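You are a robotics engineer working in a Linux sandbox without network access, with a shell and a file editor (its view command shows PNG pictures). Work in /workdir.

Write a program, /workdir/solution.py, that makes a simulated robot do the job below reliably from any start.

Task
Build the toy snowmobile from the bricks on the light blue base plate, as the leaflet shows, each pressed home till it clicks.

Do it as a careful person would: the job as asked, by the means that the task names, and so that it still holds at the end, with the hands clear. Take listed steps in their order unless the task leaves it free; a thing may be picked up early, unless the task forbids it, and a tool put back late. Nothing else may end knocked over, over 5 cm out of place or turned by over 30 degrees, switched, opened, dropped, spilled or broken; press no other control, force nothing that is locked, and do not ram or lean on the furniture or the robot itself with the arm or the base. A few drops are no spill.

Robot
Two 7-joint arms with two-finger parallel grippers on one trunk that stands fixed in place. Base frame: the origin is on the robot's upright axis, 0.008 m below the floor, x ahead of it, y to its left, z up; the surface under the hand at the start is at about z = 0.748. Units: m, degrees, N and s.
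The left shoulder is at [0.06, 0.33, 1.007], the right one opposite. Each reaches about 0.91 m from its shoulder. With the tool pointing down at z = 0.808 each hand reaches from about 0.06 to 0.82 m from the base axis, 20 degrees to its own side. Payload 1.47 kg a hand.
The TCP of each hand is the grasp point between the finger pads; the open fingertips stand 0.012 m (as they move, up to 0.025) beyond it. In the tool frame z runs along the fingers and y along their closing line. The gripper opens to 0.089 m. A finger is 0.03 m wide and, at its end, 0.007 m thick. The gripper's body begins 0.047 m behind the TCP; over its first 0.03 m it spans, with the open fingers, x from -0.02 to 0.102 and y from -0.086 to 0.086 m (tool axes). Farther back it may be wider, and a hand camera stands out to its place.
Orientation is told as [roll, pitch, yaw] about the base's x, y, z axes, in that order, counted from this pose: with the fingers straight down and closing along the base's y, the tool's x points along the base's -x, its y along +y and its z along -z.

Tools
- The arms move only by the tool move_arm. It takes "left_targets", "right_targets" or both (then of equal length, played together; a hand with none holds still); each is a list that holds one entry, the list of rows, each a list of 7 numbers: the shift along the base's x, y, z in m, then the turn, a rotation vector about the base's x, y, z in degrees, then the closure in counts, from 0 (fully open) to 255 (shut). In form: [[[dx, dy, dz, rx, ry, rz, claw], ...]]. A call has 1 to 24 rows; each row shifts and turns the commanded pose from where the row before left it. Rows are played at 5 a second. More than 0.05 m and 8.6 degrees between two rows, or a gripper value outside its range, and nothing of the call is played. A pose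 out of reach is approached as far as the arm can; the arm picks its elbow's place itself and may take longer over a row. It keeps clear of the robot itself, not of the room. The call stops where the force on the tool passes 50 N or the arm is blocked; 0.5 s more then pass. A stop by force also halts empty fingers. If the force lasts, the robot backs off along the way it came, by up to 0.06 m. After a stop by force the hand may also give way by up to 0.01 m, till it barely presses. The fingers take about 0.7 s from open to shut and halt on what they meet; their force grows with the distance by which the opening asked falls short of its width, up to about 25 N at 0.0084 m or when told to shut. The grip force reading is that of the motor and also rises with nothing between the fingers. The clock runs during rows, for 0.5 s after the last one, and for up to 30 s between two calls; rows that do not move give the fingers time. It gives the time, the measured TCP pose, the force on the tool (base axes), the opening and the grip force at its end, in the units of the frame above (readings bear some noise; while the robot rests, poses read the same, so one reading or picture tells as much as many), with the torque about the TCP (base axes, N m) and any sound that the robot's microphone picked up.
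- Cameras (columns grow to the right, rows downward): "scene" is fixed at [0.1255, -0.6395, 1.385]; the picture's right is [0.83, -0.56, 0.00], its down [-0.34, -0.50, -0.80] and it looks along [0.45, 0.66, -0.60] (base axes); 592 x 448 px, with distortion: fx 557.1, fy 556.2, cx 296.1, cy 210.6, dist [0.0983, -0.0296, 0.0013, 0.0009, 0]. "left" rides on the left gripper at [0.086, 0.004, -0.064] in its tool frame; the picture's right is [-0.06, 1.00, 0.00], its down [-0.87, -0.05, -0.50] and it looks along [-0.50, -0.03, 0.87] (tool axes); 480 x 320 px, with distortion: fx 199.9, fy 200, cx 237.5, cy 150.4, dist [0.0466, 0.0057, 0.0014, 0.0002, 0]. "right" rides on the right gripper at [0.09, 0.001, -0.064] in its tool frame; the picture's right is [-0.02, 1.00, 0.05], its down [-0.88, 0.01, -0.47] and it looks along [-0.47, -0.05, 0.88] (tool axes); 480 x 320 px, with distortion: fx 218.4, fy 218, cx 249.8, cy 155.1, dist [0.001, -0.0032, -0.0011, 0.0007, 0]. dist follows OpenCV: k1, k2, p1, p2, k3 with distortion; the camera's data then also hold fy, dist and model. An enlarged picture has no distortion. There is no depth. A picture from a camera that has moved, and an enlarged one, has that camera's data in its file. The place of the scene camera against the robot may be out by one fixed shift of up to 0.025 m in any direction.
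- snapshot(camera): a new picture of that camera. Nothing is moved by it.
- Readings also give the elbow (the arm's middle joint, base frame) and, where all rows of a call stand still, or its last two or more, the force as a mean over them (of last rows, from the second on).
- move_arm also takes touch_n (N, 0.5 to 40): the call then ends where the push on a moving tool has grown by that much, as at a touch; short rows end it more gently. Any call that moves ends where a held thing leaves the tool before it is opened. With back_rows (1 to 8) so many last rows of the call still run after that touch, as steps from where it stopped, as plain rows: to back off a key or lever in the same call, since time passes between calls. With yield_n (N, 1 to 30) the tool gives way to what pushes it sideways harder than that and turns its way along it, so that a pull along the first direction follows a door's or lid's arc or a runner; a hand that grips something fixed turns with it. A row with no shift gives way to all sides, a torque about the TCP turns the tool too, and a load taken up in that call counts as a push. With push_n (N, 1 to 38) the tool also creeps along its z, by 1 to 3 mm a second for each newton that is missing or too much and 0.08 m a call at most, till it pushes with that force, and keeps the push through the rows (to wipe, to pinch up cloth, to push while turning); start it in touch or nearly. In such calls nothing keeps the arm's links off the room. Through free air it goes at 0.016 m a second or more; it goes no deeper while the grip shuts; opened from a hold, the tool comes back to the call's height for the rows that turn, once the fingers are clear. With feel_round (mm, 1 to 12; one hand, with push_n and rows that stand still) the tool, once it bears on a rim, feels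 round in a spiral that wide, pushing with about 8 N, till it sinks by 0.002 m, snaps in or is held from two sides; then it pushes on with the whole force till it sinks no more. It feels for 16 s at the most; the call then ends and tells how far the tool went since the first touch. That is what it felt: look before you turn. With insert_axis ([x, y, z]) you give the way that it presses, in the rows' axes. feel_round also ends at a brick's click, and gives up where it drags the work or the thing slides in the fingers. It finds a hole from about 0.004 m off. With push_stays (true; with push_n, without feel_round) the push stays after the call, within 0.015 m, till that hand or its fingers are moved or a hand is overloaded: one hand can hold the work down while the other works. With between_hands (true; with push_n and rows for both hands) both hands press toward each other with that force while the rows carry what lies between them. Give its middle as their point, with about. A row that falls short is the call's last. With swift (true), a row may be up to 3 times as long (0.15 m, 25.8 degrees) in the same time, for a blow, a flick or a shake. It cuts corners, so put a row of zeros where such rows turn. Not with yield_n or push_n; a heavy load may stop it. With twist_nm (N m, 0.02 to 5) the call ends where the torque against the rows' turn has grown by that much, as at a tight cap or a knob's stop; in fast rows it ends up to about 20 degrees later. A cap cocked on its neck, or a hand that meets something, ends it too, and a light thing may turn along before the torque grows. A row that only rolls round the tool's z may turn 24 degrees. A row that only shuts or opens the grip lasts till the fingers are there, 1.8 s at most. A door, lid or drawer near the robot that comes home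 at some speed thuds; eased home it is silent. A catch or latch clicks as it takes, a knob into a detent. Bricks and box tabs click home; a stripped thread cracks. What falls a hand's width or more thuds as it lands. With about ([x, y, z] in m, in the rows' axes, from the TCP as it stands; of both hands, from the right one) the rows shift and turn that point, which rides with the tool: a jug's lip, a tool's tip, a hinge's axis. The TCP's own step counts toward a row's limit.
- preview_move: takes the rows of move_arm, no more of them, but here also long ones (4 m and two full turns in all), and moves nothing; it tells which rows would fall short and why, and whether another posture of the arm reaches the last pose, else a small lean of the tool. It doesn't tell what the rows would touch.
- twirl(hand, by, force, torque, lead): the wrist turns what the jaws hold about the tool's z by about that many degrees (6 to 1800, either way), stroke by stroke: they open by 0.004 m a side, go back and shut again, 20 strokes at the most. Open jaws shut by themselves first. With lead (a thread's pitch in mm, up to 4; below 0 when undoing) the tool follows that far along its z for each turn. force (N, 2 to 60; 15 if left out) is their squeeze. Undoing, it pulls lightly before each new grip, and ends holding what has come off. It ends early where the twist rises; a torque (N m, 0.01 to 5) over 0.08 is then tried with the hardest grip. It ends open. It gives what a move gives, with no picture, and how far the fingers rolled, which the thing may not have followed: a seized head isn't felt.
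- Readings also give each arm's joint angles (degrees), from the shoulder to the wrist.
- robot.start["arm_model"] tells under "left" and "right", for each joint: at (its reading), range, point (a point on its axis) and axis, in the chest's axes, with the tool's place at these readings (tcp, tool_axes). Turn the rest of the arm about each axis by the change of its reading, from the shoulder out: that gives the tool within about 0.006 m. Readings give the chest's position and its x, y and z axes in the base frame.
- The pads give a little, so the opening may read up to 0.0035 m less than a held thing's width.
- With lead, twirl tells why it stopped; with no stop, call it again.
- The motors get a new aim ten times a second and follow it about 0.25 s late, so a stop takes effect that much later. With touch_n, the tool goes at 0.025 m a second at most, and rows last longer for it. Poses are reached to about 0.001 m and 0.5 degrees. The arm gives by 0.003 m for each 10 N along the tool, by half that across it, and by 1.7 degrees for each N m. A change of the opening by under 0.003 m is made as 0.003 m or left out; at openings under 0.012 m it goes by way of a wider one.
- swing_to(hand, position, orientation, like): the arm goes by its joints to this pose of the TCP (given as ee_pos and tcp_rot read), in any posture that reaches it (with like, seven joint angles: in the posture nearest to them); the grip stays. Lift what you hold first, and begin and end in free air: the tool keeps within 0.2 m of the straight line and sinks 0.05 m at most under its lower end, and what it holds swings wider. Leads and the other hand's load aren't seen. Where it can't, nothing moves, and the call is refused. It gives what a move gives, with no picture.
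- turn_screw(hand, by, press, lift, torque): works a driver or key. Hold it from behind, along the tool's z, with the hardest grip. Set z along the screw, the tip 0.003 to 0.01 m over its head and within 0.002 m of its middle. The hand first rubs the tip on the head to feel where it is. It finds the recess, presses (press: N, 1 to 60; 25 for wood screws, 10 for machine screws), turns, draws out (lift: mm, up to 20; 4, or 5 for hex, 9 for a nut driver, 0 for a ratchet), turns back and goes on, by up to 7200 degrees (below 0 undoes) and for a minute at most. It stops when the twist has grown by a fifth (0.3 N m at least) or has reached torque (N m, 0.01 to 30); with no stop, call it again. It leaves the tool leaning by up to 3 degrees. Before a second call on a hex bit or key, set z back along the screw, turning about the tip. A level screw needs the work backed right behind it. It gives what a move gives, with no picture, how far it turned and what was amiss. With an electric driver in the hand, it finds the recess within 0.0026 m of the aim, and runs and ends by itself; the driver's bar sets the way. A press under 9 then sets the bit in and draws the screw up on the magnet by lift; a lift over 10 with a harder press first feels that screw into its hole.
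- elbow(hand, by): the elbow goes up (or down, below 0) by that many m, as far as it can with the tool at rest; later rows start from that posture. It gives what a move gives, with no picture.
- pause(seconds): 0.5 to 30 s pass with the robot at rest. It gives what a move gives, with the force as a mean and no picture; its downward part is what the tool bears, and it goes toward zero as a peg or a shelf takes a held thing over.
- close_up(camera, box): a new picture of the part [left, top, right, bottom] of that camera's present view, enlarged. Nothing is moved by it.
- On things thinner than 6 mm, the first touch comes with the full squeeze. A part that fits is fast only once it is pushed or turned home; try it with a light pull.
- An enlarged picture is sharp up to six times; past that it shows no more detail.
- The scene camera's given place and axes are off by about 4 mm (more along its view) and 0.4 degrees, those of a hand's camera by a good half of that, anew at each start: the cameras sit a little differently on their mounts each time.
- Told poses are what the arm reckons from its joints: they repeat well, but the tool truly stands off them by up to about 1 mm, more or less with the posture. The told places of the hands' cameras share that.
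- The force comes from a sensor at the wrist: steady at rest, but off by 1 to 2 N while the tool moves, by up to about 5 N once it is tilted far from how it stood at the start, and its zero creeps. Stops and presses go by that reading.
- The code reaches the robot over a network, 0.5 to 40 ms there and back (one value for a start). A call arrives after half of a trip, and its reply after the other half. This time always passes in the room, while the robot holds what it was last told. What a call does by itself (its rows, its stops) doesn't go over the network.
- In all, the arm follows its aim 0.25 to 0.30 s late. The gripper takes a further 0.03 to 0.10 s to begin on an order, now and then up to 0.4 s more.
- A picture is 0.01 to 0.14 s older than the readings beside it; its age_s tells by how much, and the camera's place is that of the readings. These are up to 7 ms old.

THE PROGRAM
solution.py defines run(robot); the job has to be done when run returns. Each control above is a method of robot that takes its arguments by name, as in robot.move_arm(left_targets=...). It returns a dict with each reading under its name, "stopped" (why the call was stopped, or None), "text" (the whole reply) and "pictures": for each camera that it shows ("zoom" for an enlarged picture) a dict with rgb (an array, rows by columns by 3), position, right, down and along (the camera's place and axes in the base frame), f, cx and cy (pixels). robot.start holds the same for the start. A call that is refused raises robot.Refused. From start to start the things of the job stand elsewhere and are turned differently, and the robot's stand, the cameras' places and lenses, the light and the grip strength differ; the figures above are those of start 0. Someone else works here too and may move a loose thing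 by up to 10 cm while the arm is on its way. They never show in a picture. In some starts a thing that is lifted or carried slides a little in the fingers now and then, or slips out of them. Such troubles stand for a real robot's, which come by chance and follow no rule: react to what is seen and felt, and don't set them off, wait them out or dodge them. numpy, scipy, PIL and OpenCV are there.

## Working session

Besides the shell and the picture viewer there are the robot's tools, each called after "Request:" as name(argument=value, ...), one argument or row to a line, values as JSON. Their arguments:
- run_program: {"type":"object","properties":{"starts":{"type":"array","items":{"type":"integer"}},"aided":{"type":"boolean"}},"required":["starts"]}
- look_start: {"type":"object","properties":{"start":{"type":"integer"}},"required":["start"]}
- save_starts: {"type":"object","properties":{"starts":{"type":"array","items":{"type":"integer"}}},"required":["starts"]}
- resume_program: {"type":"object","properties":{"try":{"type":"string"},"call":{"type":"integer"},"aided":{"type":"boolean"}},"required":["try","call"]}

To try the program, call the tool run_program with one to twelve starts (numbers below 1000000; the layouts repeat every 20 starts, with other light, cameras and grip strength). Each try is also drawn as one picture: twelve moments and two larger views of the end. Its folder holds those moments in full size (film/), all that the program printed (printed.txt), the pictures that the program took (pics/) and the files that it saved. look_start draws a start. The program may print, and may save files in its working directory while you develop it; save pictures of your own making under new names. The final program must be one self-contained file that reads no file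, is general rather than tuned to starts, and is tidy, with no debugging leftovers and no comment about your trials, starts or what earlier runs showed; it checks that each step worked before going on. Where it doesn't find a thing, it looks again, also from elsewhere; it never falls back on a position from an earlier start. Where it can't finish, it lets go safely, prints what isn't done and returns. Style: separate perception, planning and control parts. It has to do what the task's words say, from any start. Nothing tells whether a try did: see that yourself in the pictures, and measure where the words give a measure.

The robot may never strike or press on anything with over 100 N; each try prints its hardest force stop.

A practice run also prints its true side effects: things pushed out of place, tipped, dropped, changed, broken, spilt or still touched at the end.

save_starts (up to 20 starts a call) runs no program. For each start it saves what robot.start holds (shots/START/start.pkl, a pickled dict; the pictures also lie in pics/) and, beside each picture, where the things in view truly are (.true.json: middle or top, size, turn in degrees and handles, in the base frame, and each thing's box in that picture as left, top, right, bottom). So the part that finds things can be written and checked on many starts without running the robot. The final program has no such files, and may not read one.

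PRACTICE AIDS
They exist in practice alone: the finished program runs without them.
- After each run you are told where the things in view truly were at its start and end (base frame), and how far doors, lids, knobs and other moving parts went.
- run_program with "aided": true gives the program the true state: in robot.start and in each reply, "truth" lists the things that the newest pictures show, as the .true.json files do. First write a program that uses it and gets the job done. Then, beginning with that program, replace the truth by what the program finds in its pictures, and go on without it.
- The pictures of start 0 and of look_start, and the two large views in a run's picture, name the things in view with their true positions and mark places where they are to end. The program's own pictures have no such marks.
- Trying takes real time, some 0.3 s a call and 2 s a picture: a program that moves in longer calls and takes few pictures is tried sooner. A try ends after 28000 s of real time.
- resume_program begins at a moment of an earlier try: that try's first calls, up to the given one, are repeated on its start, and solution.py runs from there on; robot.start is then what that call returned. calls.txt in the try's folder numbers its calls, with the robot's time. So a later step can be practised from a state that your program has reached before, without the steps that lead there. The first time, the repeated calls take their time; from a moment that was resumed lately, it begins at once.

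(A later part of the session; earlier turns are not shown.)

```bash
cd /workdir && ls . src dev runs && cat src/a_geometry.py
```

```text
.:
__pycache__
dev
pics
runs
shots
solution.py
src
start0

dev:
exp_common.py
give.py
leafall.py
leafboxes.json
lib0.py
mk.sh
mont.py
pr.sh
rect_leaf.py
t1.py
t_plan.py
t_scene.py
trace.py
v.py
worlds.py

runs:
002_start1
003_start0
004_start0
005_start0
006_start0
007_start20
008_start20
009_start20
010_start20
011_start20
012_start20
013_start26
013_start38

src:
a_geometry.py
b_fit.py
c_scene.py
g_plan.py
m_control.py
n_look.py
"""Builds the leaflet's toy snowmobile on the light blue base plate.

Parts of this file: geometry and the model, perception, planning, control, and the job that ties them together.
Lengths are in metres, angles in degrees, poses are 4 x 4 matrices in the robot's base frame.
"""
from collections import Counter
from dataclasses import dataclass, field, replace
from functools import cached_property, lru_cache
from itertools import islice, product

import cv2
import numpy as np
from scipy.optimize import least_squares, linear_sum_assignment
from scipy.spatial.transform import Rotation

# ---------------------------------------------------------------------------------------------------------------
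# Geometry
# ---------------------------------------------------------------------------------------------------------------

MM = 0.001
UP = np.array([0.0, 0.0, 1.0])


def pose_at(x=0.0, y=0.0, z=0.0, yaw=0.0):
    c, s = np.cos(np.radians(yaw)), np.sin(np.radians(yaw))
    return np.array([[c, -s, 0, x], [s, c, 0, y], [0, 0, 1, z], [0, 0, 0, 1.0]])


def pose_from(rotation, position):
    pose = np.eye(4)
    pose[:3, :3], pose[:3, 3] = rotation, position
    return pose


def pose_from_twist(twist):
    """The pose for a shift and a rotation vector in radians."""
    return pose_from(cv2.Rodrigues(np.asarray(twist[3:], float))[0], twist[:3])


def twist_of(pose):
    return np.r_[pose[:3, 3], Rotation.from_matrix(pose[:3, :3]).as_rotvec()]


def inverse(pose):
    return pose_from(pose[:3, :3].T, -pose[:3, :3].T @ pose[:3, 3])


def carry(pose, points):
    return np.asarray(points, float) @ pose[:3, :3].T + pose[:3, 3]


def shifted(pose, shift):
    return pose_from(pose[:3, :3], pose[:3, 3] + shift)


def nudged(pose, twist):
    """The pose shifted, and turned about its own origin, by a twist along the axes of the base frame."""
    return pose_from(pose_from_twist(twist)[:3, :3] @ pose[:3, :3], pose[:3, 3] + twist[:3])


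def leaning(angle):
    """A turn about y; a hand that leans by more than zero lifts its camera."""
    return pose_from_twist([0, 0, 0, 0, np.radians(angle), 0])


def apart(first, second):
    """The distance and the angle between two poses."""
    return (float(np.linalg.norm(first[:3, 3] - second[:3, 3])),
            float(np.degrees(np.linalg.norm(twist_of(first @ inverse(second))[3:]))))


def yaw_of(pose):
    return float(np.degrees(np.arctan2(pose[1, 0] - pose[0, 1], pose[0, 0] + pose[1, 1])))


def tilt_of(pose):
    return float(np.degrees(np.arccos(np.clip(pose[2, 2], -1, 1))))


def wrap(angle, period=360.0):
    return (angle + period / 2) % period - period / 2


def unit(vectors):
    return vectors / np.maximum(np.linalg.norm(vectors, axis=-1, keepdims=True), 1e-12)


@dataclass
class Solid:
    """A convex body: all points p with normals @ p <= offsets."""
    normals: np.ndarray
    offsets: np.ndarray
    corners: np.ndarray

    @staticmethod
    def prism(profile, width):
        """The body with this side, given as x and z anticlockwise, and this width along y."""
        along = unit(np.roll(profile, -1, axis=0) - np.asarray(profile, float))
        normals = np.vstack([np.c_[along[:, 1], np.zeros(len(along)), -along[:, 0]], [0, 1, 0], [0, -1, 0]])
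        corners = np.array([[x, side * width / 2, z] for side in (1, -1) for x, z in profile])
        return Solid(normals, (corners @ normals.T).max(axis=0), corners)

    @staticmethod
    def box(low, high):
        side = [(low[0], low[2]), (high[0], low[2]), (high[0], high[2]), (low[0], high[2])]
        return Solid.prism(side, high[1] - low[1]).placed(pose_at(y=(low[1] + high[1]) / 2))

    def placed(self, pose):
        normals = self.normals @ pose[:3, :3].T
        return Solid(normals, self.offsets + normals @ pose[:3, 3], carry(pose, self.corners))

    def grown(self, margin):
        return Solid(self.normals, self.offsets + margin, self.corners)

    def skin(self, spacing):
        """Points all over the box that bounds the body."""
        low, high = self.corners.min(axis=0), self.corners.max(axis=0)
        lines = [np.linspace(a, b, int(np.ceil((b - a) / spacing)) + 1) for a, b in zip(low, high)]
        points = np.stack(np.meshgrid(*lines), axis=-1).reshape(-1, 3)
        return points[(np.isclose(points, low) | np.isclose(points, high)).any(axis=1)]

    def gap(self, points):
        """How far each point is outside at least; below zero it is inside."""
        return (points @ self.normals.T - self.offsets).max(axis=-1)

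    def hides(self, points, eye, grown=0.0):
        """Tells for each point whether the line of sight from the eye to it passes through the body."""
        room = self.offsets + grown - points @ self.normals.T
        rate = (eye - points) @ self.normals.T
        rate = np.where(np.abs(rate) < 1e-12, 1e-12, rate)
        cut = room / rate
        return np.where(rate < 0, cut, 0).max(axis=1).clip(0) < np.where(rate > 0, cut, 1).min(axis=1).clip(None, 1)


# ---------------------------------------------------------------------------------------------------------------
# The bricks and the leaflet's model
# ---------------------------------------------------------------------------------------------------------------

PITCH = 16 * MM
LAYER = 6.4 * MM
PLAY = 0.2 * MM
STUD_HEIGHT = 4.2 * MM
STUD_RADIUS = 4.65 * MM
STUD_BORE = 2.9 * MM
SLOPE_LIP = 3.4 * MM


@dataclass(frozen=True)
class Kind:
    """A kind of brick. Its frame is in the middle of its underside; a slope falls toward its +x."""
    name: str
    colour: str
    length: int
    width: int
    layers: int
    sloped: bool = False

    @cached_property
    def size(self):
        return np.array([self.length * PITCH - 2 * PLAY, self.width * PITCH - 2 * PLAY, self.layers * LAYER])

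    @property
    def period(self):
        """The smallest turn that leaves it looking the same."""
        return 360 if self.sloped else 90 if self.length == self.width else 180

    @cached_property
    def profile(self):
        """The corners of its side, as x and z, anticlockwise."""
        x, z = self.size[0] / 2, self.size[2]
        front = [(x, SLOPE_LIP), (PITCH - PLAY - x, z)] if self.sloped else [(x, z)]
        return np.array([(-x, 0), (x, 0), *front, (-x, z)])

    @cached_property
    def studs(self):
        """The middles of the studs' tops."""
        return np.array([[(i + 0.5 - self.length / 2) * PITCH, (j + 0.5 - self.width / 2) * PITCH,
                          self.size[2] + STUD_HEIGHT]
                         for i in range(1 if self.sloped else self.length) for j in range(self.width)])

    @cached_property
    def solid(self):
        return Solid.prism(self.profile, self.size[1])

    @cached_property
    def hull(self):
        """Its body together with the room that its studs take."""
        (back, _, top), (front, _, _) = self.studs[0], self.studs[-1]
        return Solid.prism([*self.profile[:3], (front + STUD_RADIUS, top), (back - STUD_RADIUS, top), self.profile[-1]],
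                           self.size[1])

    @cached_property
    def middle(self):
        """About where its weight acts."""
        return np.array([-0.1 * self.size[0] * self.sloped, 0, self.size[2] / 2 + 1.7 * MM])

    def resting(self, turn):
        """The pose in which it is turned like this and just touches the level zero, its middle over the origin."""
        x, y, _ = turn @ self.middle
        return pose_from(turn, [-x, -y, -(self.hull.corners @ turn[2]).min()])

    @cached_property
    def rests(self):
        """The different ways in which it can lie on a table, upright first."""
        downs = [-UP, self.hull.normals[2] if self.sloped else UP, [0, 1, 0]]
        downs += [[-1, 0, 0]] * (self.period > 90 and self.layers > 1)
        return [self.resting(Rotation.align_vectors([-UP], [down])[0].as_matrix()) for down in downs]


BASE = Kind("light blue base plate", "blue", 10, 6, 1)
SKI = Kind("black 1x4 plate", "black", 4, 1, 1)
GREY_PLATE = Kind("grey 2x4 plate", "grey", 4, 2, 1)
GREY_BRICK = Kind("grey 2x4 brick", "grey", 4, 2, 3)
TRACK = Kind("black 2x4 brick", "black", 4, 2, 3)
SHORT_DECK = Kind("red 2x2 plate", "red", 2, 2, 1)
LONG_DECK = Kind("red 2x6 plate", "red", 6, 2, 1)
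HOOD = Kind("red 2x3 slope", "red", 3, 2, 3, sloped=True)
ENGINE = Kind("red 2x2 brick", "red", 2, 2, 3)
SEAT = Kind("black 2x3 brick", "black", 3, 2, 3)
RIDER = Kind("green 2x2 brick", "green", 2, 2, 3)
SCREEN = Kind("white 2x2 slope", "white", 2, 2, 3, sloped=True)
HELMET = Kind("yellow 2x2 brick", "yellow", 2, 2, 3)


@dataclass(frozen=True)
class Place:
    """Where the leaflet puts a brick: its middle in studs from the base plate's corner, and its layer above it."""
    step: int
    kind: Kind
    column: float
    row: float
    layer: int
    turn: float = 0.0

    @cached_property
    def pose(self):
        return pose_at((self.column - BASE.length / 2) * PITCH, (self.row - BASE.width / 2) * PITCH,
                       (self.layer + 1) * LAYER, self.turn)


LEAFLET = (
    Place(2, SKI, 8, 1.5, 0), Place(2, SKI, 8, 4.5, 0),
    Place(3, GREY_PLATE, 3, 3, 0),
    Place(4, GREY_BRICK, 7, 3, 1, turn=90), Place(4, TRACK, 3, 3, 1),
    Place(5, SHORT_DECK, 2, 3, 4), Place(5, LONG_DECK, 6, 3, 4),
    Place(6, HOOD, 7.5, 3, 5), Place(6, ENGINE, 5, 3, 5), Place(6, SEAT, 2.5, 3, 5),
    Place(7, RIDER, 3, 3, 8), Place(7, SCREEN, 6, 3, 8),
    Place(8, HELMET, 3, 3, 11),
)



# ---------------------------------------------------------------------------------------------------------------
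# The hand. Its frame is at the TCP, with z up and the camera toward -x when it points down; it closes along y.
# ---------------------------------------------------------------------------------------------------------------

WIDEST = 88.7 * MM
FINGER_WIDTH = 30 * MM


def tip_depth(opening):
    """How far the fingertips stand beyond the TCP; they swing on links as they close."""
    openings, depths = [0, 16, 26, 37, 47, 61, 75, 89], [24.1, 24.9, 24.8, 24.2, 23.0, 20.5, 16.9, 12.0]
    return np.interp(opening / MM, openings, depths) * MM


def finger_solids(opening):
    tip, solids = -tip_depth(opening), []
    for half, thick, low, high in MM * np.array([(15, 7, 0, 12), (15, 13, 12, 38), (13, 25, 36, 55), (8, 45, 50, 70)]):
        finger = Solid.box([-half, opening / 2, tip + low], [half, opening / 2 + thick, tip + high])
        solids += [finger, finger.placed(pose_at(yaw=180))]
    return solids


@lru_cache(maxsize=None)
def hand_points(opening, eye):
    """Points on the fingers, the palm, the wrist and the housing of the camera at eye."""
    boxes = MM * np.array([[(-27, -58, 45), (27, 58, 100)], [(-45, -53, 100), (37, 53, 155)],
                           [(30, -20, 82), (57, 20, 120)], [(-40, -40, 155), (40, 40, 300)]])
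    camera = Solid.box(np.add(eye, MM * np.array([-22, -15, -7])), np.add(eye, MM * np.array([13, 15, 32])))
    return np.vstack([solid.skin(8 * MM) for solid in finger_solids(opening)] + [camera.skin(12 * MM)]
                     + [Solid.box(*box).skin(25 * MM) for box in boxes])
```

```bash
cd /workdir && cat src/b_fit.py src/c_scene.py
```

```text
# ---------------------------------------------------------------------------------------------------------------
# Perception: pictures, and fitting known shapes to their edges
# ---------------------------------------------------------------------------------------------------------------

@dataclass
class View:
    """An undistorted picture, its camera's pose (x right, y down, z along) and the bodies that block it."""
    rgb: np.ndarray
    camera: np.ndarray
    focal: float
    centre: np.ndarray
    blockers: list = field(default_factory=list)
    known: object = True

    @property
    def eye(self):
        return self.camera[:3, 3]

    @cached_property
    def tones(self):
        """The picture with its dark tones spread out, so that edges on black bricks count too."""
        return cv2.GaussianBlur(np.log(self.rgb.astype(np.float32) + 40), (0, 0), 0.7)

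    @cached_property
    def light(self):
        """The picture in amounts of light; only there a blurred edge is steepest at its true place."""
        return cv2.GaussianBlur((self.rgb.astype(np.float32) / 255) ** 2.2, (0, 0), 0.7)

    def project(self, points):
        local = (points - self.eye) @ self.camera[:3, :3]
        return self.focal * local[..., :2] / np.maximum(local[..., 2:], 1e-3) + self.centre

    def rays(self, pixels):
        flat = (np.asarray(pixels, float) - self.centre) / self.focal
        return np.concatenate([flat, np.ones_like(flat[..., :1])], axis=-1) @ self.camera[:3, :3].T

    def on_level(self, pixels, z):
        rays = self.rays(pixels)
        return self.eye + rays * (z - self.eye[2]) / np.minimum(rays[..., 2:], -1e-3)

    def frames(self, pixels, border=0.0):
        rows, columns = self.rgb.shape[:2]
        return ((pixels >= border) & (pixels <= np.array([columns, rows]) - 1 - border)).all(axis=-1)

    def shows(self, points, border=2.0):
        seen = self.frames(self.project(points), border)
        for solid in self.blockers:
            seen[seen] = ~solid.hides(points[seen], self.eye)
        return seen

    def pixels_per_metre(self, point):
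        return self.focal / max((point - self.eye) @ self.camera[:3, 2], 0.02)

    def from_above(self, middle, half, grain):
        """A square round a point as a camera at the same place, looking straight down, would show it."""
        count = 2 * int(half / grain) + 1
        offset = (middle - self.eye)[:2] / grain * (1, -1)
        plan = View(self.rgb, pose_from(np.diag([1.0, -1, -1]), self.eye), (self.eye[2] - middle[2]) / grain,
                    count // 2 - offset, self.blockers)
        pixels = self.project(plan.on_level(np.dstack(np.meshgrid(np.arange(count), np.arange(count))), middle[2]))
        blur = max(0.3, 0.4 * grain * self.pixels_per_metre(middle))
        plan.rgb = sample(cv2.GaussianBlur(self.rgb, (0, 0), blur), pixels)
        plan.known = self.frames(pixels, 2)
        return plan

    @cached_property
    def grain_field(self):
        """For each pixel the clearness of its edge times the cosine and sine of twice the edge's direction."""
        dx, dy = (cv2.Sobel(self.tones, cv2.CV_32F, i, 1 - i) / 8 for i in (1, 0))
        xx, yy, xy = (dx * dx).sum(axis=2), (dy * dy).sum(axis=2), (dx * dy).sum(axis=2)
        scale = self.known / (xx + yy + 0.05 ** 2)
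        return cv2.GaussianBlur(np.dstack([(xx - yy) * scale, 2 * xy * scale]).astype(np.float32), (0, 0), 0.6)


def sample(image, pixels):
    """The image's values at an array of pixel positions of any shape."""
    flat = np.asarray(pixels, np.float32).reshape(-1, 2)
    padded = np.concatenate([flat, np.zeros((1024 - len(flat) % 1024, 2), np.float32)]).reshape(-1, 1024, 2)
    values = cv2.remap(image, padded, None, cv2.INTER_LINEAR, borderMode=cv2.BORDER_REPLICATE)
    return values.reshape(-1, *image.shape[2:])[:len(flat)].reshape(*np.shape(pixels)[:-1], *image.shape[2:])


@dataclass
class Edges:
    """Points on a shape's edges, each with its direction, the normals of its two faces and its edge's number."""
    points: np.ndarray
    tangents: np.ndarray
    faces: np.ndarray
    number: np.ndarray
    on_stud: np.ndarray

    def __getitem__(self, chosen):
        return Edges(*(column[chosen] for column in vars(self).values()))

    def __len__(self):
        return len(self.points)

    def placed(self, pose):
        turn = pose[:3, :3].T
        return Edges(carry(pose, self.points), self.tangents @ turn, self.faces @ turn, self.number, self.on_stud)

    @staticmethod
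    def of(points, tangents, faces, on_stud=False):
        count = len(points)
        return Edges(points, np.broadcast_to(tangents, (count, 3)), np.broadcast_to(faces, (count, 2, 3)),
                     np.zeros(count, int), np.full(count, on_stud))

    @staticmethod
    def line(start, end, faces, spacing):
        count = max(2, round(np.linalg.norm(end - start) / spacing))
        return Edges.of(start + np.outer((np.arange(count) + 0.5) / count, end - start), unit(end - start), faces)

    @staticmethod
    def ring(middle, radius, spacing):
        count = 4 * max(2, round(np.pi * radius / spacing / 2))
        angles = np.arange(count) * 2 * np.pi / count
        outward = np.c_[np.cos(angles), np.sin(angles), np.zeros(count)]
        return Edges.of(middle + radius * outward, np.cross(UP, outward), np.array([UP, UP]), on_stud=True)

    @staticmethod
    def join(groups):
        joined = Edges(*(np.concatenate(columns) for columns in zip(*(vars(group).values() for group in groups))))
        firsts = np.cumsum([0] + [group.number.max(initial=0) + 1 for group in groups[:-1]])
        joined.number = joined.number + np.repeat(firsts, [len(group) for group in groups])
        return joined


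@lru_cache(maxsize=None)
def edges_of(kind, spacing):
    normals, corners, count = kind.solid.normals, kind.solid.corners, len(kind.profile)
    groups = []
    for i in range(count):
        after = (i + 1) % count
        groups += [Edges.line(corners[i], corners[after], normals[[i, count]], spacing),
                   Edges.line(corners[count + i], corners[count + after], normals[[i, count + 1]], spacing),
                   Edges.line(corners[after], corners[count + after], normals[[i, after]], spacing)]
    groups += [Edges.ring(stud, radius, 1.3 * spacing) for stud in kind.studs for radius in (STUD_RADIUS, STUD_BORE)]
    return Edges.join(groups)


class Shape:
    """Upright bricks that are joined to one body, each as its kind and its pose in the body's frame."""

    def __init__(self, parts, spacing=1.5 * MM):
        self.solids = [kind.solid.placed(pose) for kind, pose in parts]
        studs = np.vstack([carry(pose, kind.studs) for kind, pose in parts])
        self.studs = studs[self.bare(studs)]
        edges = Edges.join([edges_of(kind, spacing).placed(pose) for kind, pose in parts])
        self.edges = edges[self.bare(edges.points)]

    def bare(self, points):
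        return np.all([solid.gap(points) > -0.1 * MM for solid in self.solids], axis=0)

    def hidden_by_studs(self, points, eye):
        sight = eye - points
        rise = np.where(np.abs(sight[:, 2:]) < 1e-6, 1e-6, sight[:, 2:])
        top = (self.studs[:, 2] - 0.1 * MM - points[:, 2:]) / rise
        foot = top - STUD_HEIGHT / rise
        first, last = np.minimum(top, foot).clip(0), np.maximum(top, foot)
        dx, dy = self.studs[:, 0] - points[:, :1], self.studs[:, 1] - points[:, 1:2]
        run = np.maximum((sight[:, :2] ** 2).sum(axis=1, keepdims=True), 1e-12)
        nearest = np.clip((dx * sight[:, :1] + dy * sight[:, 1:2]) / run, first, last)
        miss = np.hypot(dx - nearest * sight[:, :1], dy - nearest * sight[:, 1:2])
        return ((last > first) & (miss < STUD_RADIUS + 0.3 * MM)).any(axis=1)

    def facing(self, eye):
        """The edges that the shape itself does not hide from an eye given in its own frame."""
        edges = self.edges
        edges = edges[(np.einsum("nfk,nk->nf", edges.faces, unit(eye - edges.points)) > 0.08).any(axis=1)]
        for solid in self.solids:
            edges = edges[~solid.hides(edges.points, eye, grown=-0.05 * MM)]
        return edges[~self.hidden_by_studs(edges.points, eye)]

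    def seen(self, view, pose):
        edges = self.facing(carry(inverse(pose), view.eye))
        return edges[view.shows(carry(pose, edges.points))]


@lru_cache(maxsize=None)
def shape_of(kind, spacing=1.5 * MM):
    return Shape([(kind, np.eye(4))], spacing)


def trace(view, edges, pose):
    """Where edge points fall in a picture, and the direction across the edge there."""
    pixels = view.project(carry(pose, edges.points))
    along = unit(view.project(carry(pose, edges.points + 1e-4 * edges.tangents)) - pixels)
    return pixels, np.c_[-along[:, 1], along[:, 0]]


def slopes_across(image, pixels, across, steps):
    """How fast the image changes on short lines across edge points, at all of the steps but the outermost."""
    line = pixels[:, None] + steps[None, :, None] * across[:, None]
    along = np.c_[across[:, 1], -across[:, 0]][:, None]
    profile = sum(sample(image, line + side * along) for side in (-1.2, 0.0, 1.2)) / 3
    return (profile[:, 2:] - profile[:, :-2]) / (steps[2] - steps[0])


def find_steps(view, pixels, across, reach):
    """Looks up to reach pixels across each edge point for a step in tone; gives its distance and its clearness."""
    steps = np.arange(-np.ceil(reach) - 2, np.ceil(reach) + 2.1, 0.5 if reach < 6 else 1.0)
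    slope = np.linalg.norm(slopes_across(view.tones, pixels, across, steps), axis=2)
    before, here, after, steps_here = slope[:, :-2], slope[:, 1:-1], slope[:, 2:], steps[2:-2]
    peak = (here >= before) & (here > after)
    merit = peak * np.sqrt(here) * np.exp(-0.5 * (steps_here / reach) ** 2)
    best = (np.arange(len(pixels)), merit.argmax(axis=1))
    distance, strength = steps_here[best[1]], here[best] * peak[best]
    if reach < 4:
        steps = np.arange(-3.5, 3.6, 0.5)
        slope = slopes_across(view.light, pixels + distance[:, None] * across, across, steps)
        slope = np.einsum("nsk,nk->ns", slope, unit(slope[:, slope.shape[1] // 2]))
        crest = (slope - 0.5 * slope.max(axis=1, keepdims=True)).clip(0) + 1e-9
        distance = distance + crest @ steps[1:-1] / crest.sum(axis=1)
    return distance, strength ** 2 / (strength ** 2 + 0.04 ** 2)


@dataclass
class Fit:
    """A pose, the share of all edge points and of those off the studs that pictures bear out, and their number."""
    pose: np.ndarray
    support: float = 0.0
    outline: float = 0.0
    count: int = 0


ON_TABLE = np.array([0.05, 0.05, 0.15 * MM, 1e-4, 1e-4, 1.0])
LEVEL = np.array([0.05, 0.05, 0.01, 1e-3, 1e-3, 1.0])
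FREE = np.array([0.05, 0.05, 0.05, 1.0, 1.0, 1.0])


def fit_shape(shape, views, guess, reach, leeway=ON_TABLE):
    """Moves a shape from a guess that is at most reach off till its edges lie on those in the pictures.

    leeway is the doubt in the guess: three shifts and three turns (radians), along the axes of the base frame.
    """
    pose = guess
    seen = [(view, shape.seen(view, pose)) for view in views]
    seen = [(view, edges) for view, edges in seen if len(edges) >= 10]
    if not seen:
        return Fit(guess)
    scales = [view.pixels_per_metre(pose[:3, 3]) for view, _ in seen]
    rounds = 3 + max(0, int(np.ceil(np.log(reach * max(scales) / 1.5) / np.log(1.4))))
    for done in range(rounds):
        if done == rounds - 3 and reach > MM:
            seen = [(view, shape.seen(view, pose)) for view, _ in seen]
        rows, misses, weights, spans = [], [], [], []
        for (view, edges), scale in zip(seen, scales):
            span = max(1.5, reach * scale / 1.4 ** done)
            pixels, across = trace(view, edges, pose)
            distance, clearness = find_steps(view, pixels, across, span)
            points = carry(pose, edges.points)
            depth = (points - view.eye) @ view.camera[:3, 2]
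            pull = np.c_[across * view.focal, -(across * (pixels - view.centre)).sum(axis=1)] / depth[:, None]
            pull = pull @ view.camera[:3, :3].T
            rows.append(np.c_[pull, np.cross(points - pose[:3, 3], pull)])
            misses.append(distance)
            weights.append(clearness)
            spans.append(np.full(len(edges), span))
        rows, misses, weights, spans = map(np.concatenate, (rows, misses, weights, spans))
        strayed = np.r_[pose[:3, 3] - guess[:3, 3], twist_of(pose @ inverse(guess))[3:]]
        step = np.zeros(6)
        for softness in (0.8, 0.5, 0.35, 0.3):
            trust = weights / (1 + ((misses - rows @ step) / (softness * spans)) ** 2) ** 2 / spans ** 2
            step = np.linalg.solve(rows.T @ (rows * trust[:, None]) + np.diag(leeway ** -2.0),
                                   rows.T @ (trust * misses) - strayed / leeway ** 2)
        pose = nudged(pose, step)
    support = weights * np.exp(-0.5 * ((misses - rows @ step) / 0.8) ** 2)
    outline = ~np.concatenate([edges.on_stud for _, edges in seen])
    return Fit(pose, support.sum() / max(len(support), 1), support @ outline / max(outline.sum(), 1), len(support))


def search_shapes(view, guesses, reach, grain=0.8 * MM):
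    """Slides each guess, a shape with a pose, up to reach sideways; gives for each where its edges match best."""
    points = np.vstack([carry(pose, shape.edges.points[::5]) for shape, pose in guesses])
    middle = np.r_[(points.min(axis=0) + points.max(axis=0))[:2] / 2, np.median(points[:, 2])]
    radius = np.abs(view.on_level(view.project(points), middle[2]) - middle).max()
    plan = view.from_above(middle, min(radius, 0.11) + reach + 3 * MM, grain)
    slack, found = int(reach / grain), []
    side = len(plan.rgb) - 2 * slack
    for shape, pose in guesses:
        pixels, across = trace(plan, shape.seen(plan, pose), pose)
        cells = np.round(pixels).astype(int) - slack
        inside = ((cells >= 0) & (cells < side)).all(axis=1)
        (columns, rows), (dx, dy) = cells[inside].T, across[inside].T
        template = np.zeros((side, side, 2), np.float32)
        np.add.at(template, (rows, columns), np.c_[dx * dx - dy * dy, 2 * dx * dy] / max(len(rows), 30))
        _, score, _, (column, row) = cv2.minMaxLoc(cv2.matchTemplate(plan.grain_field, template, cv2.TM_CCORR))
        found.append(Fit(shifted(pose, np.array([column - slack, slack - row, 0]) * grain), score, count=len(rows)))
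    return found


# ---------------------------------------------------------------------------------------------------------------
# Perception: the table, the base plate, the leaflet and loose bricks
# ---------------------------------------------------------------------------------------------------------------

def tint_of(rgb):
    """Brightness, blue against red, and green against both, on a scale where a change of light only adds."""
    red, green, blue = np.moveaxis(np.log(np.asarray(rgb, np.float32) + 12), -1, 0)
    return np.stack([(red + green + blue) / 3, blue - red, green - (red + blue) / 2], axis=-1)


def disc(radius):
    return cv2.getStructuringElement(cv2.MORPH_ELLIPSE, (2 * int(radius) + 1,) * 2)


def outlines(mask):
    return [contour[:, 0] for contour in
            cv2.findContours(mask.astype(np.uint8), cv2.RETR_EXTERNAL, cv2.CHAIN_APPROX_NONE)[0]]


def silhouette(view, solids, grown=0):
    mask = np.zeros(view.rgb.shape[:2], np.uint8)
    for solid in solids:
        pixels = view.project(solid.corners).clip(-2e4, 2e4)
        cv2.fillConvexPoly(mask, cv2.convexHull(np.round(pixels).astype(np.int32)), 1)
    return cv2.dilate(mask, disc(grown)) > 0


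class Overview:
    """A wide picture seen as a map of the table: where wood shows, and where something else does."""
    GRAIN = 2.5 * MM

    def __init__(self, view, height):
        self.view, self.height = view, height
        ahead = view.on_level(view.centre, height)
        self.plan = view.from_above(ahead, 0.5, self.GRAIN)
        self.open = self.plan.known & ~silhouette(self.plan, view.blockers, 8)
        self.open[[0, -1]] = self.open[:, [0, -1]] = False
        self.tint = tint_of(self.plan.rgb)
        middle = np.pad(np.ones((len(self.open) - 240,) * 2, bool), 120)
        warm = self.tint[self.open & middle]
        self.wood_tint = np.median(warm[warm[:, 1] <= np.percentile(warm[:, 1], 60)], axis=0)
        off = np.abs(self.tint - self.wood_tint)
        wood = (self.open & (off < [0.55, 0.2, 0.1]).all(axis=2)).astype(np.float32)
        for _ in range(2):
            usual = cv2.blur(self.tint * wood[..., None], (41, 41)) / (cv2.blur(wood, (41, 41))[..., None] + 1e-4)
            self.oddness = np.linalg.norm((self.tint - usual) / [0.3, 0.16, 0.1], axis=2)
            wood = (self.open & (self.oddness < 0.7)).astype(np.float32)
        wood = cv2.morphologyEx(wood.astype(np.uint8), cv2.MORPH_OPEN, disc(5))
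        rim = cv2.convexHull(max(outlines(wood), key=cv2.contourArea, default=np.zeros((1, 2), np.int32)))
        self.table = cv2.fillConvexPoly(np.zeros_like(wood), rim, 1) > 0
        self.rim = self.plan.on_level(rim[:, 0], height)[:, :2]

    def spots(self, known):
        """The middles and sizes of the patches on the table that none of the known solids accounts for."""
        inside = cv2.erode(self.table.astype(np.uint8), disc(2)) > 0
        odd = inside & self.open & (self.oddness > 1) & ~silhouette(self.plan, known, 3)
        odd = cv2.morphologyEx(odd.astype(np.uint8), cv2.MORPH_CLOSE, disc(1))
        odd = cv2.morphologyEx(odd, cv2.MORPH_OPEN, disc(2))
        patches = [patch for patch in outlines(odd) if cv2.contourArea(patch) * self.GRAIN ** 2 > (16 * MM) ** 2]
        circles = [cv2.minEnclosingCircle(patch) for patch in sorted(patches, key=cv2.contourArea, reverse=True)]
        return [(self.plan.on_level(middle, self.height + 8 * MM), radius * self.GRAIN) for middle, radius in circles]

    def paper_edge(self, inner, outer):
        """For pairs of points, from 0 to 1, how clearly paper shows at the first and wood at the second."""
        layers = np.dstack([self.tint - self.wood_tint, self.open]).astype(np.float32)
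        paper, wood = (sample(layers, self.plan.project(points)) for points in (inner, outer))
        step = ((paper - wood)[..., :2] / 0.15).clip(0, 1).prod(axis=-1)
        return step * paper[..., 3] * wood[..., 3] * (np.abs(wood[..., :3]) < [0.7, 0.3, 0.15]).all(axis=-1)

    def plate_guesses(self):
        """Poses of the light blue patches, the one most like the base plate in size first."""
        off = self.tint - self.wood_tint
        blue = self.open & self.table & (off[..., 1] > 0.55) & (self.tint[..., 1] > 0.15) & (off[..., 0] > -0.5)
        blue = cv2.morphologyEx(cv2.morphologyEx(blue.astype(np.uint8), cv2.MORPH_CLOSE, disc(2)), cv2.MORPH_OPEN, disc(3))
        guesses = []
        for patch in outlines(blue):
            points = self.plan.on_level(patch, self.height + LAYER)[:, :2]
            (x, y), sides, yaw = cv2.minAreaRect(points.astype(np.float32))
            misfit = np.abs(np.sort(sides)[::-1] / BASE.size[:2] - 1).max()
            if misfit < 0.35:
                guesses.append((misfit, pose_at(x, y, self.height, yaw + 90 * (sides[1] > sides[0]))))
        return [pose for _, pose in sorted(guesses, key=lambda pair: pair[0])]


BOARD_WIDTH, BOARD_HEIGHT, BOARD_LEAN, BOARD_DEPTH = 0.42, 0.265, 0.135, 0.195
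BOARD = Solid.prism([(0, 0), (BOARD_DEPTH, 0), (BOARD_LEAN, BOARD_HEIGHT)], BOARD_WIDTH)


def find_board(overviews):
    """The pose of the leaflet's foot: where paper lies just inside its lower border, and wood just outside."""
    rise, half = np.array([BOARD_LEAN, 0, BOARD_HEIGHT]), BOARD_WIDTH / 2
    border = [([0, y, 0], unit(rise)) for y in np.linspace(-0.95 * half, 0.95 * half, 16)]
    border += [([0, side * half, 0] + part * rise, [0, -side, 0]) for side in (-1, 1) for part in (0.04, 0.1, 0.2, 0.3)]
    points, inward = (np.array(column) for column in zip(*border))
    best, merit = np.array([0.75, 0.0, 0.0]), 0.0
    for spans, steps, inset in (((0.3, 0.4, 45), (0.012, 0.02, 3), 9 * MM), ((0.012, 0.024, 3), (0.003, 0.004, 1), 5 * MM)):
        xs, ys, yaws = (middle + np.arange(-span, span + step / 2, step) for middle, span, step in zip(best, spans, steps))
        places = np.array([(x, y, overviews[0].height) for x in xs for y in ys])
        merits = np.zeros((len(yaws), len(places)))
        for row, yaw in zip(merits, yaws):
            inner, outer = (places[:, None] + carry(pose_at(yaw=yaw), points + way * inset * inward) for way in (1, -1))
            row += np.mean([overview.paper_edge(inner, outer) for overview in overviews], axis=(0, 2))
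        turn, place = np.unravel_index(merits.argmax(), merits.shape)
        best, merit = np.r_[places[place, :2], yaws[turn]], merits.max()
    return Fit(pose_at(*best[:2], overviews[0].height, best[2]), merit)


@lru_cache(maxsize=4)
def model_shape(places):
    return Shape([(BASE, np.eye(4))] + [(place.kind, place.pose) for place in places])


def locate(shape, view, guesses, reach, leeway, tries=1):
    """The best fit of a shape that lies within reach of one of the guessed poses."""
    found = sorted(search_shapes(view, [(shape, guess) for guess in guesses], reach), key=lambda fit: -fit.support)
    fits = [fit_shape(shape, [view], rough.pose, 2 * MM, leeway) for rough in found[:tries]]
    return max(fits, key=lambda fit: fit.support)


def edge_directions(view, middle, radius, count=3):
    """The yaws, but for quarter turns, along which most edges near a point run."""
    grain = view.from_above(middle, radius + 5 * MM, 0.8 * MM).grain_field
    angles = np.degrees(np.arctan2(-grain[..., 1], grain[..., 0])) / 2
    votes = np.bincount(np.round(angles).astype(int).ravel() % 90, (grain ** 2).sum(axis=2).ravel() ** 2, 90)
    votes = sum(np.roll(votes, shift) * (3 - abs(shift)) for shift in range(-2, 3))
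    yaws = []
    for _ in range(count):
        yaws.append(votes.argmax())
        votes[np.abs(wrap(np.arange(90) - yaws[-1], 90)) < 6] = -1
    return yaws


def colour_of(view, kind, pose, wood_tint):
    """The name of a brick's colour. The darker half of it tells, as glare turns any colour white."""
    inside = cv2.erode(silhouette(view, [kind.solid.placed(pose)]).astype(np.uint8), disc(2)) > 0
    tints = tint_of(view.rgb[inside & ~silhouette(view, view.blockers, 5)])
    if len(tints) < 30:
        return None
    darker = tints[tints[:, 0] <= np.median(tints[:, 0])]
    light, blue, green = np.median(darker, axis=0) - wood_tint
    if green < -0.25 and blue < 0:
        return "red"
    if green > 0.12 and blue < -0.45:
        return "yellow"
    if green > 0.3:
        return "green"
    return "black" if light < -1.0 else "white" if kind.colour == "white" else "grey"


def recognise(view, middle, radius, kinds, levels, wood_tint, tumbled):
    """The kind and the fit that explain a spot best, or None. It may rest on any of the levels; if tumbled, anyhow."""
    guesses = [(kind, pose_at(*middle[:2], level, yaw + turn) @ rest)
               for yaw in edge_directions(view, middle, radius) for kind in kinds for level in levels
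               for rest in kind.rests[:None if tumbled else 1]
               for turn in range(0, kind.period if abs(rest[2, 2]) > 0.99 else 360, 90)]
    found = search_shapes(view, [(shape_of(kind), pose) for kind, pose in guesses], max(radius - 10 * MM, 15 * MM))
    likely = sorted(zip(guesses, found), key=lambda pair: -(pair[1].support - 0.15) * np.sqrt(pair[1].count))
    fits = [(kind, fit_shape(shape_of(kind), [view], rough.pose, 2 * MM, ON_TABLE)) for (kind, _), rough in likely[:10]]
    fits = [(kind, fit) for kind, fit in fits if fit.support > 0.45 and fit.outline > 0.5
            and view.shows(carry(fit.pose, kind.solid.corners)).mean() > 0.8
            and colour_of(view, kind, fit.pose, wood_tint) == kind.colour]
    return max(fits, key=lambda pair: (pair[1].support - 0.35) * pair[1].count, default=None)


def fit_camera(sights, mount, plate, table):
    """The correction to a camera's mount that makes its sights of the base plate agree, that plate, and the misfit.

    A sight is the hand's pose and the plate's pose in the camera's frame.
    """
    def misses(values):
        level = inverse(pose_at(values[6], values[7], table, values[8]))
        return np.array([twist_of(level @ hand @ pose_from_twist(values[:6]) @ mount @ seen) for hand, seen in sights])

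    def weighted(values):
        return np.r_[(misses(values) / np.repeat([0.5 * MM, 0.003], 3)).ravel(), values[:6] / np.repeat([4 * MM, 0.008], 3)]

    values = least_squares(weighted, np.r_[np.zeros(6), plate[:2, 3], yaw_of(plate)], loss="soft_l1", x_scale="jac").x
    misfit = np.linalg.norm(misses(values)[:, :3], axis=1).max()
    return pose_from_twist(values[:6]), pose_at(values[6], values[7], table, values[8]), misfit
```

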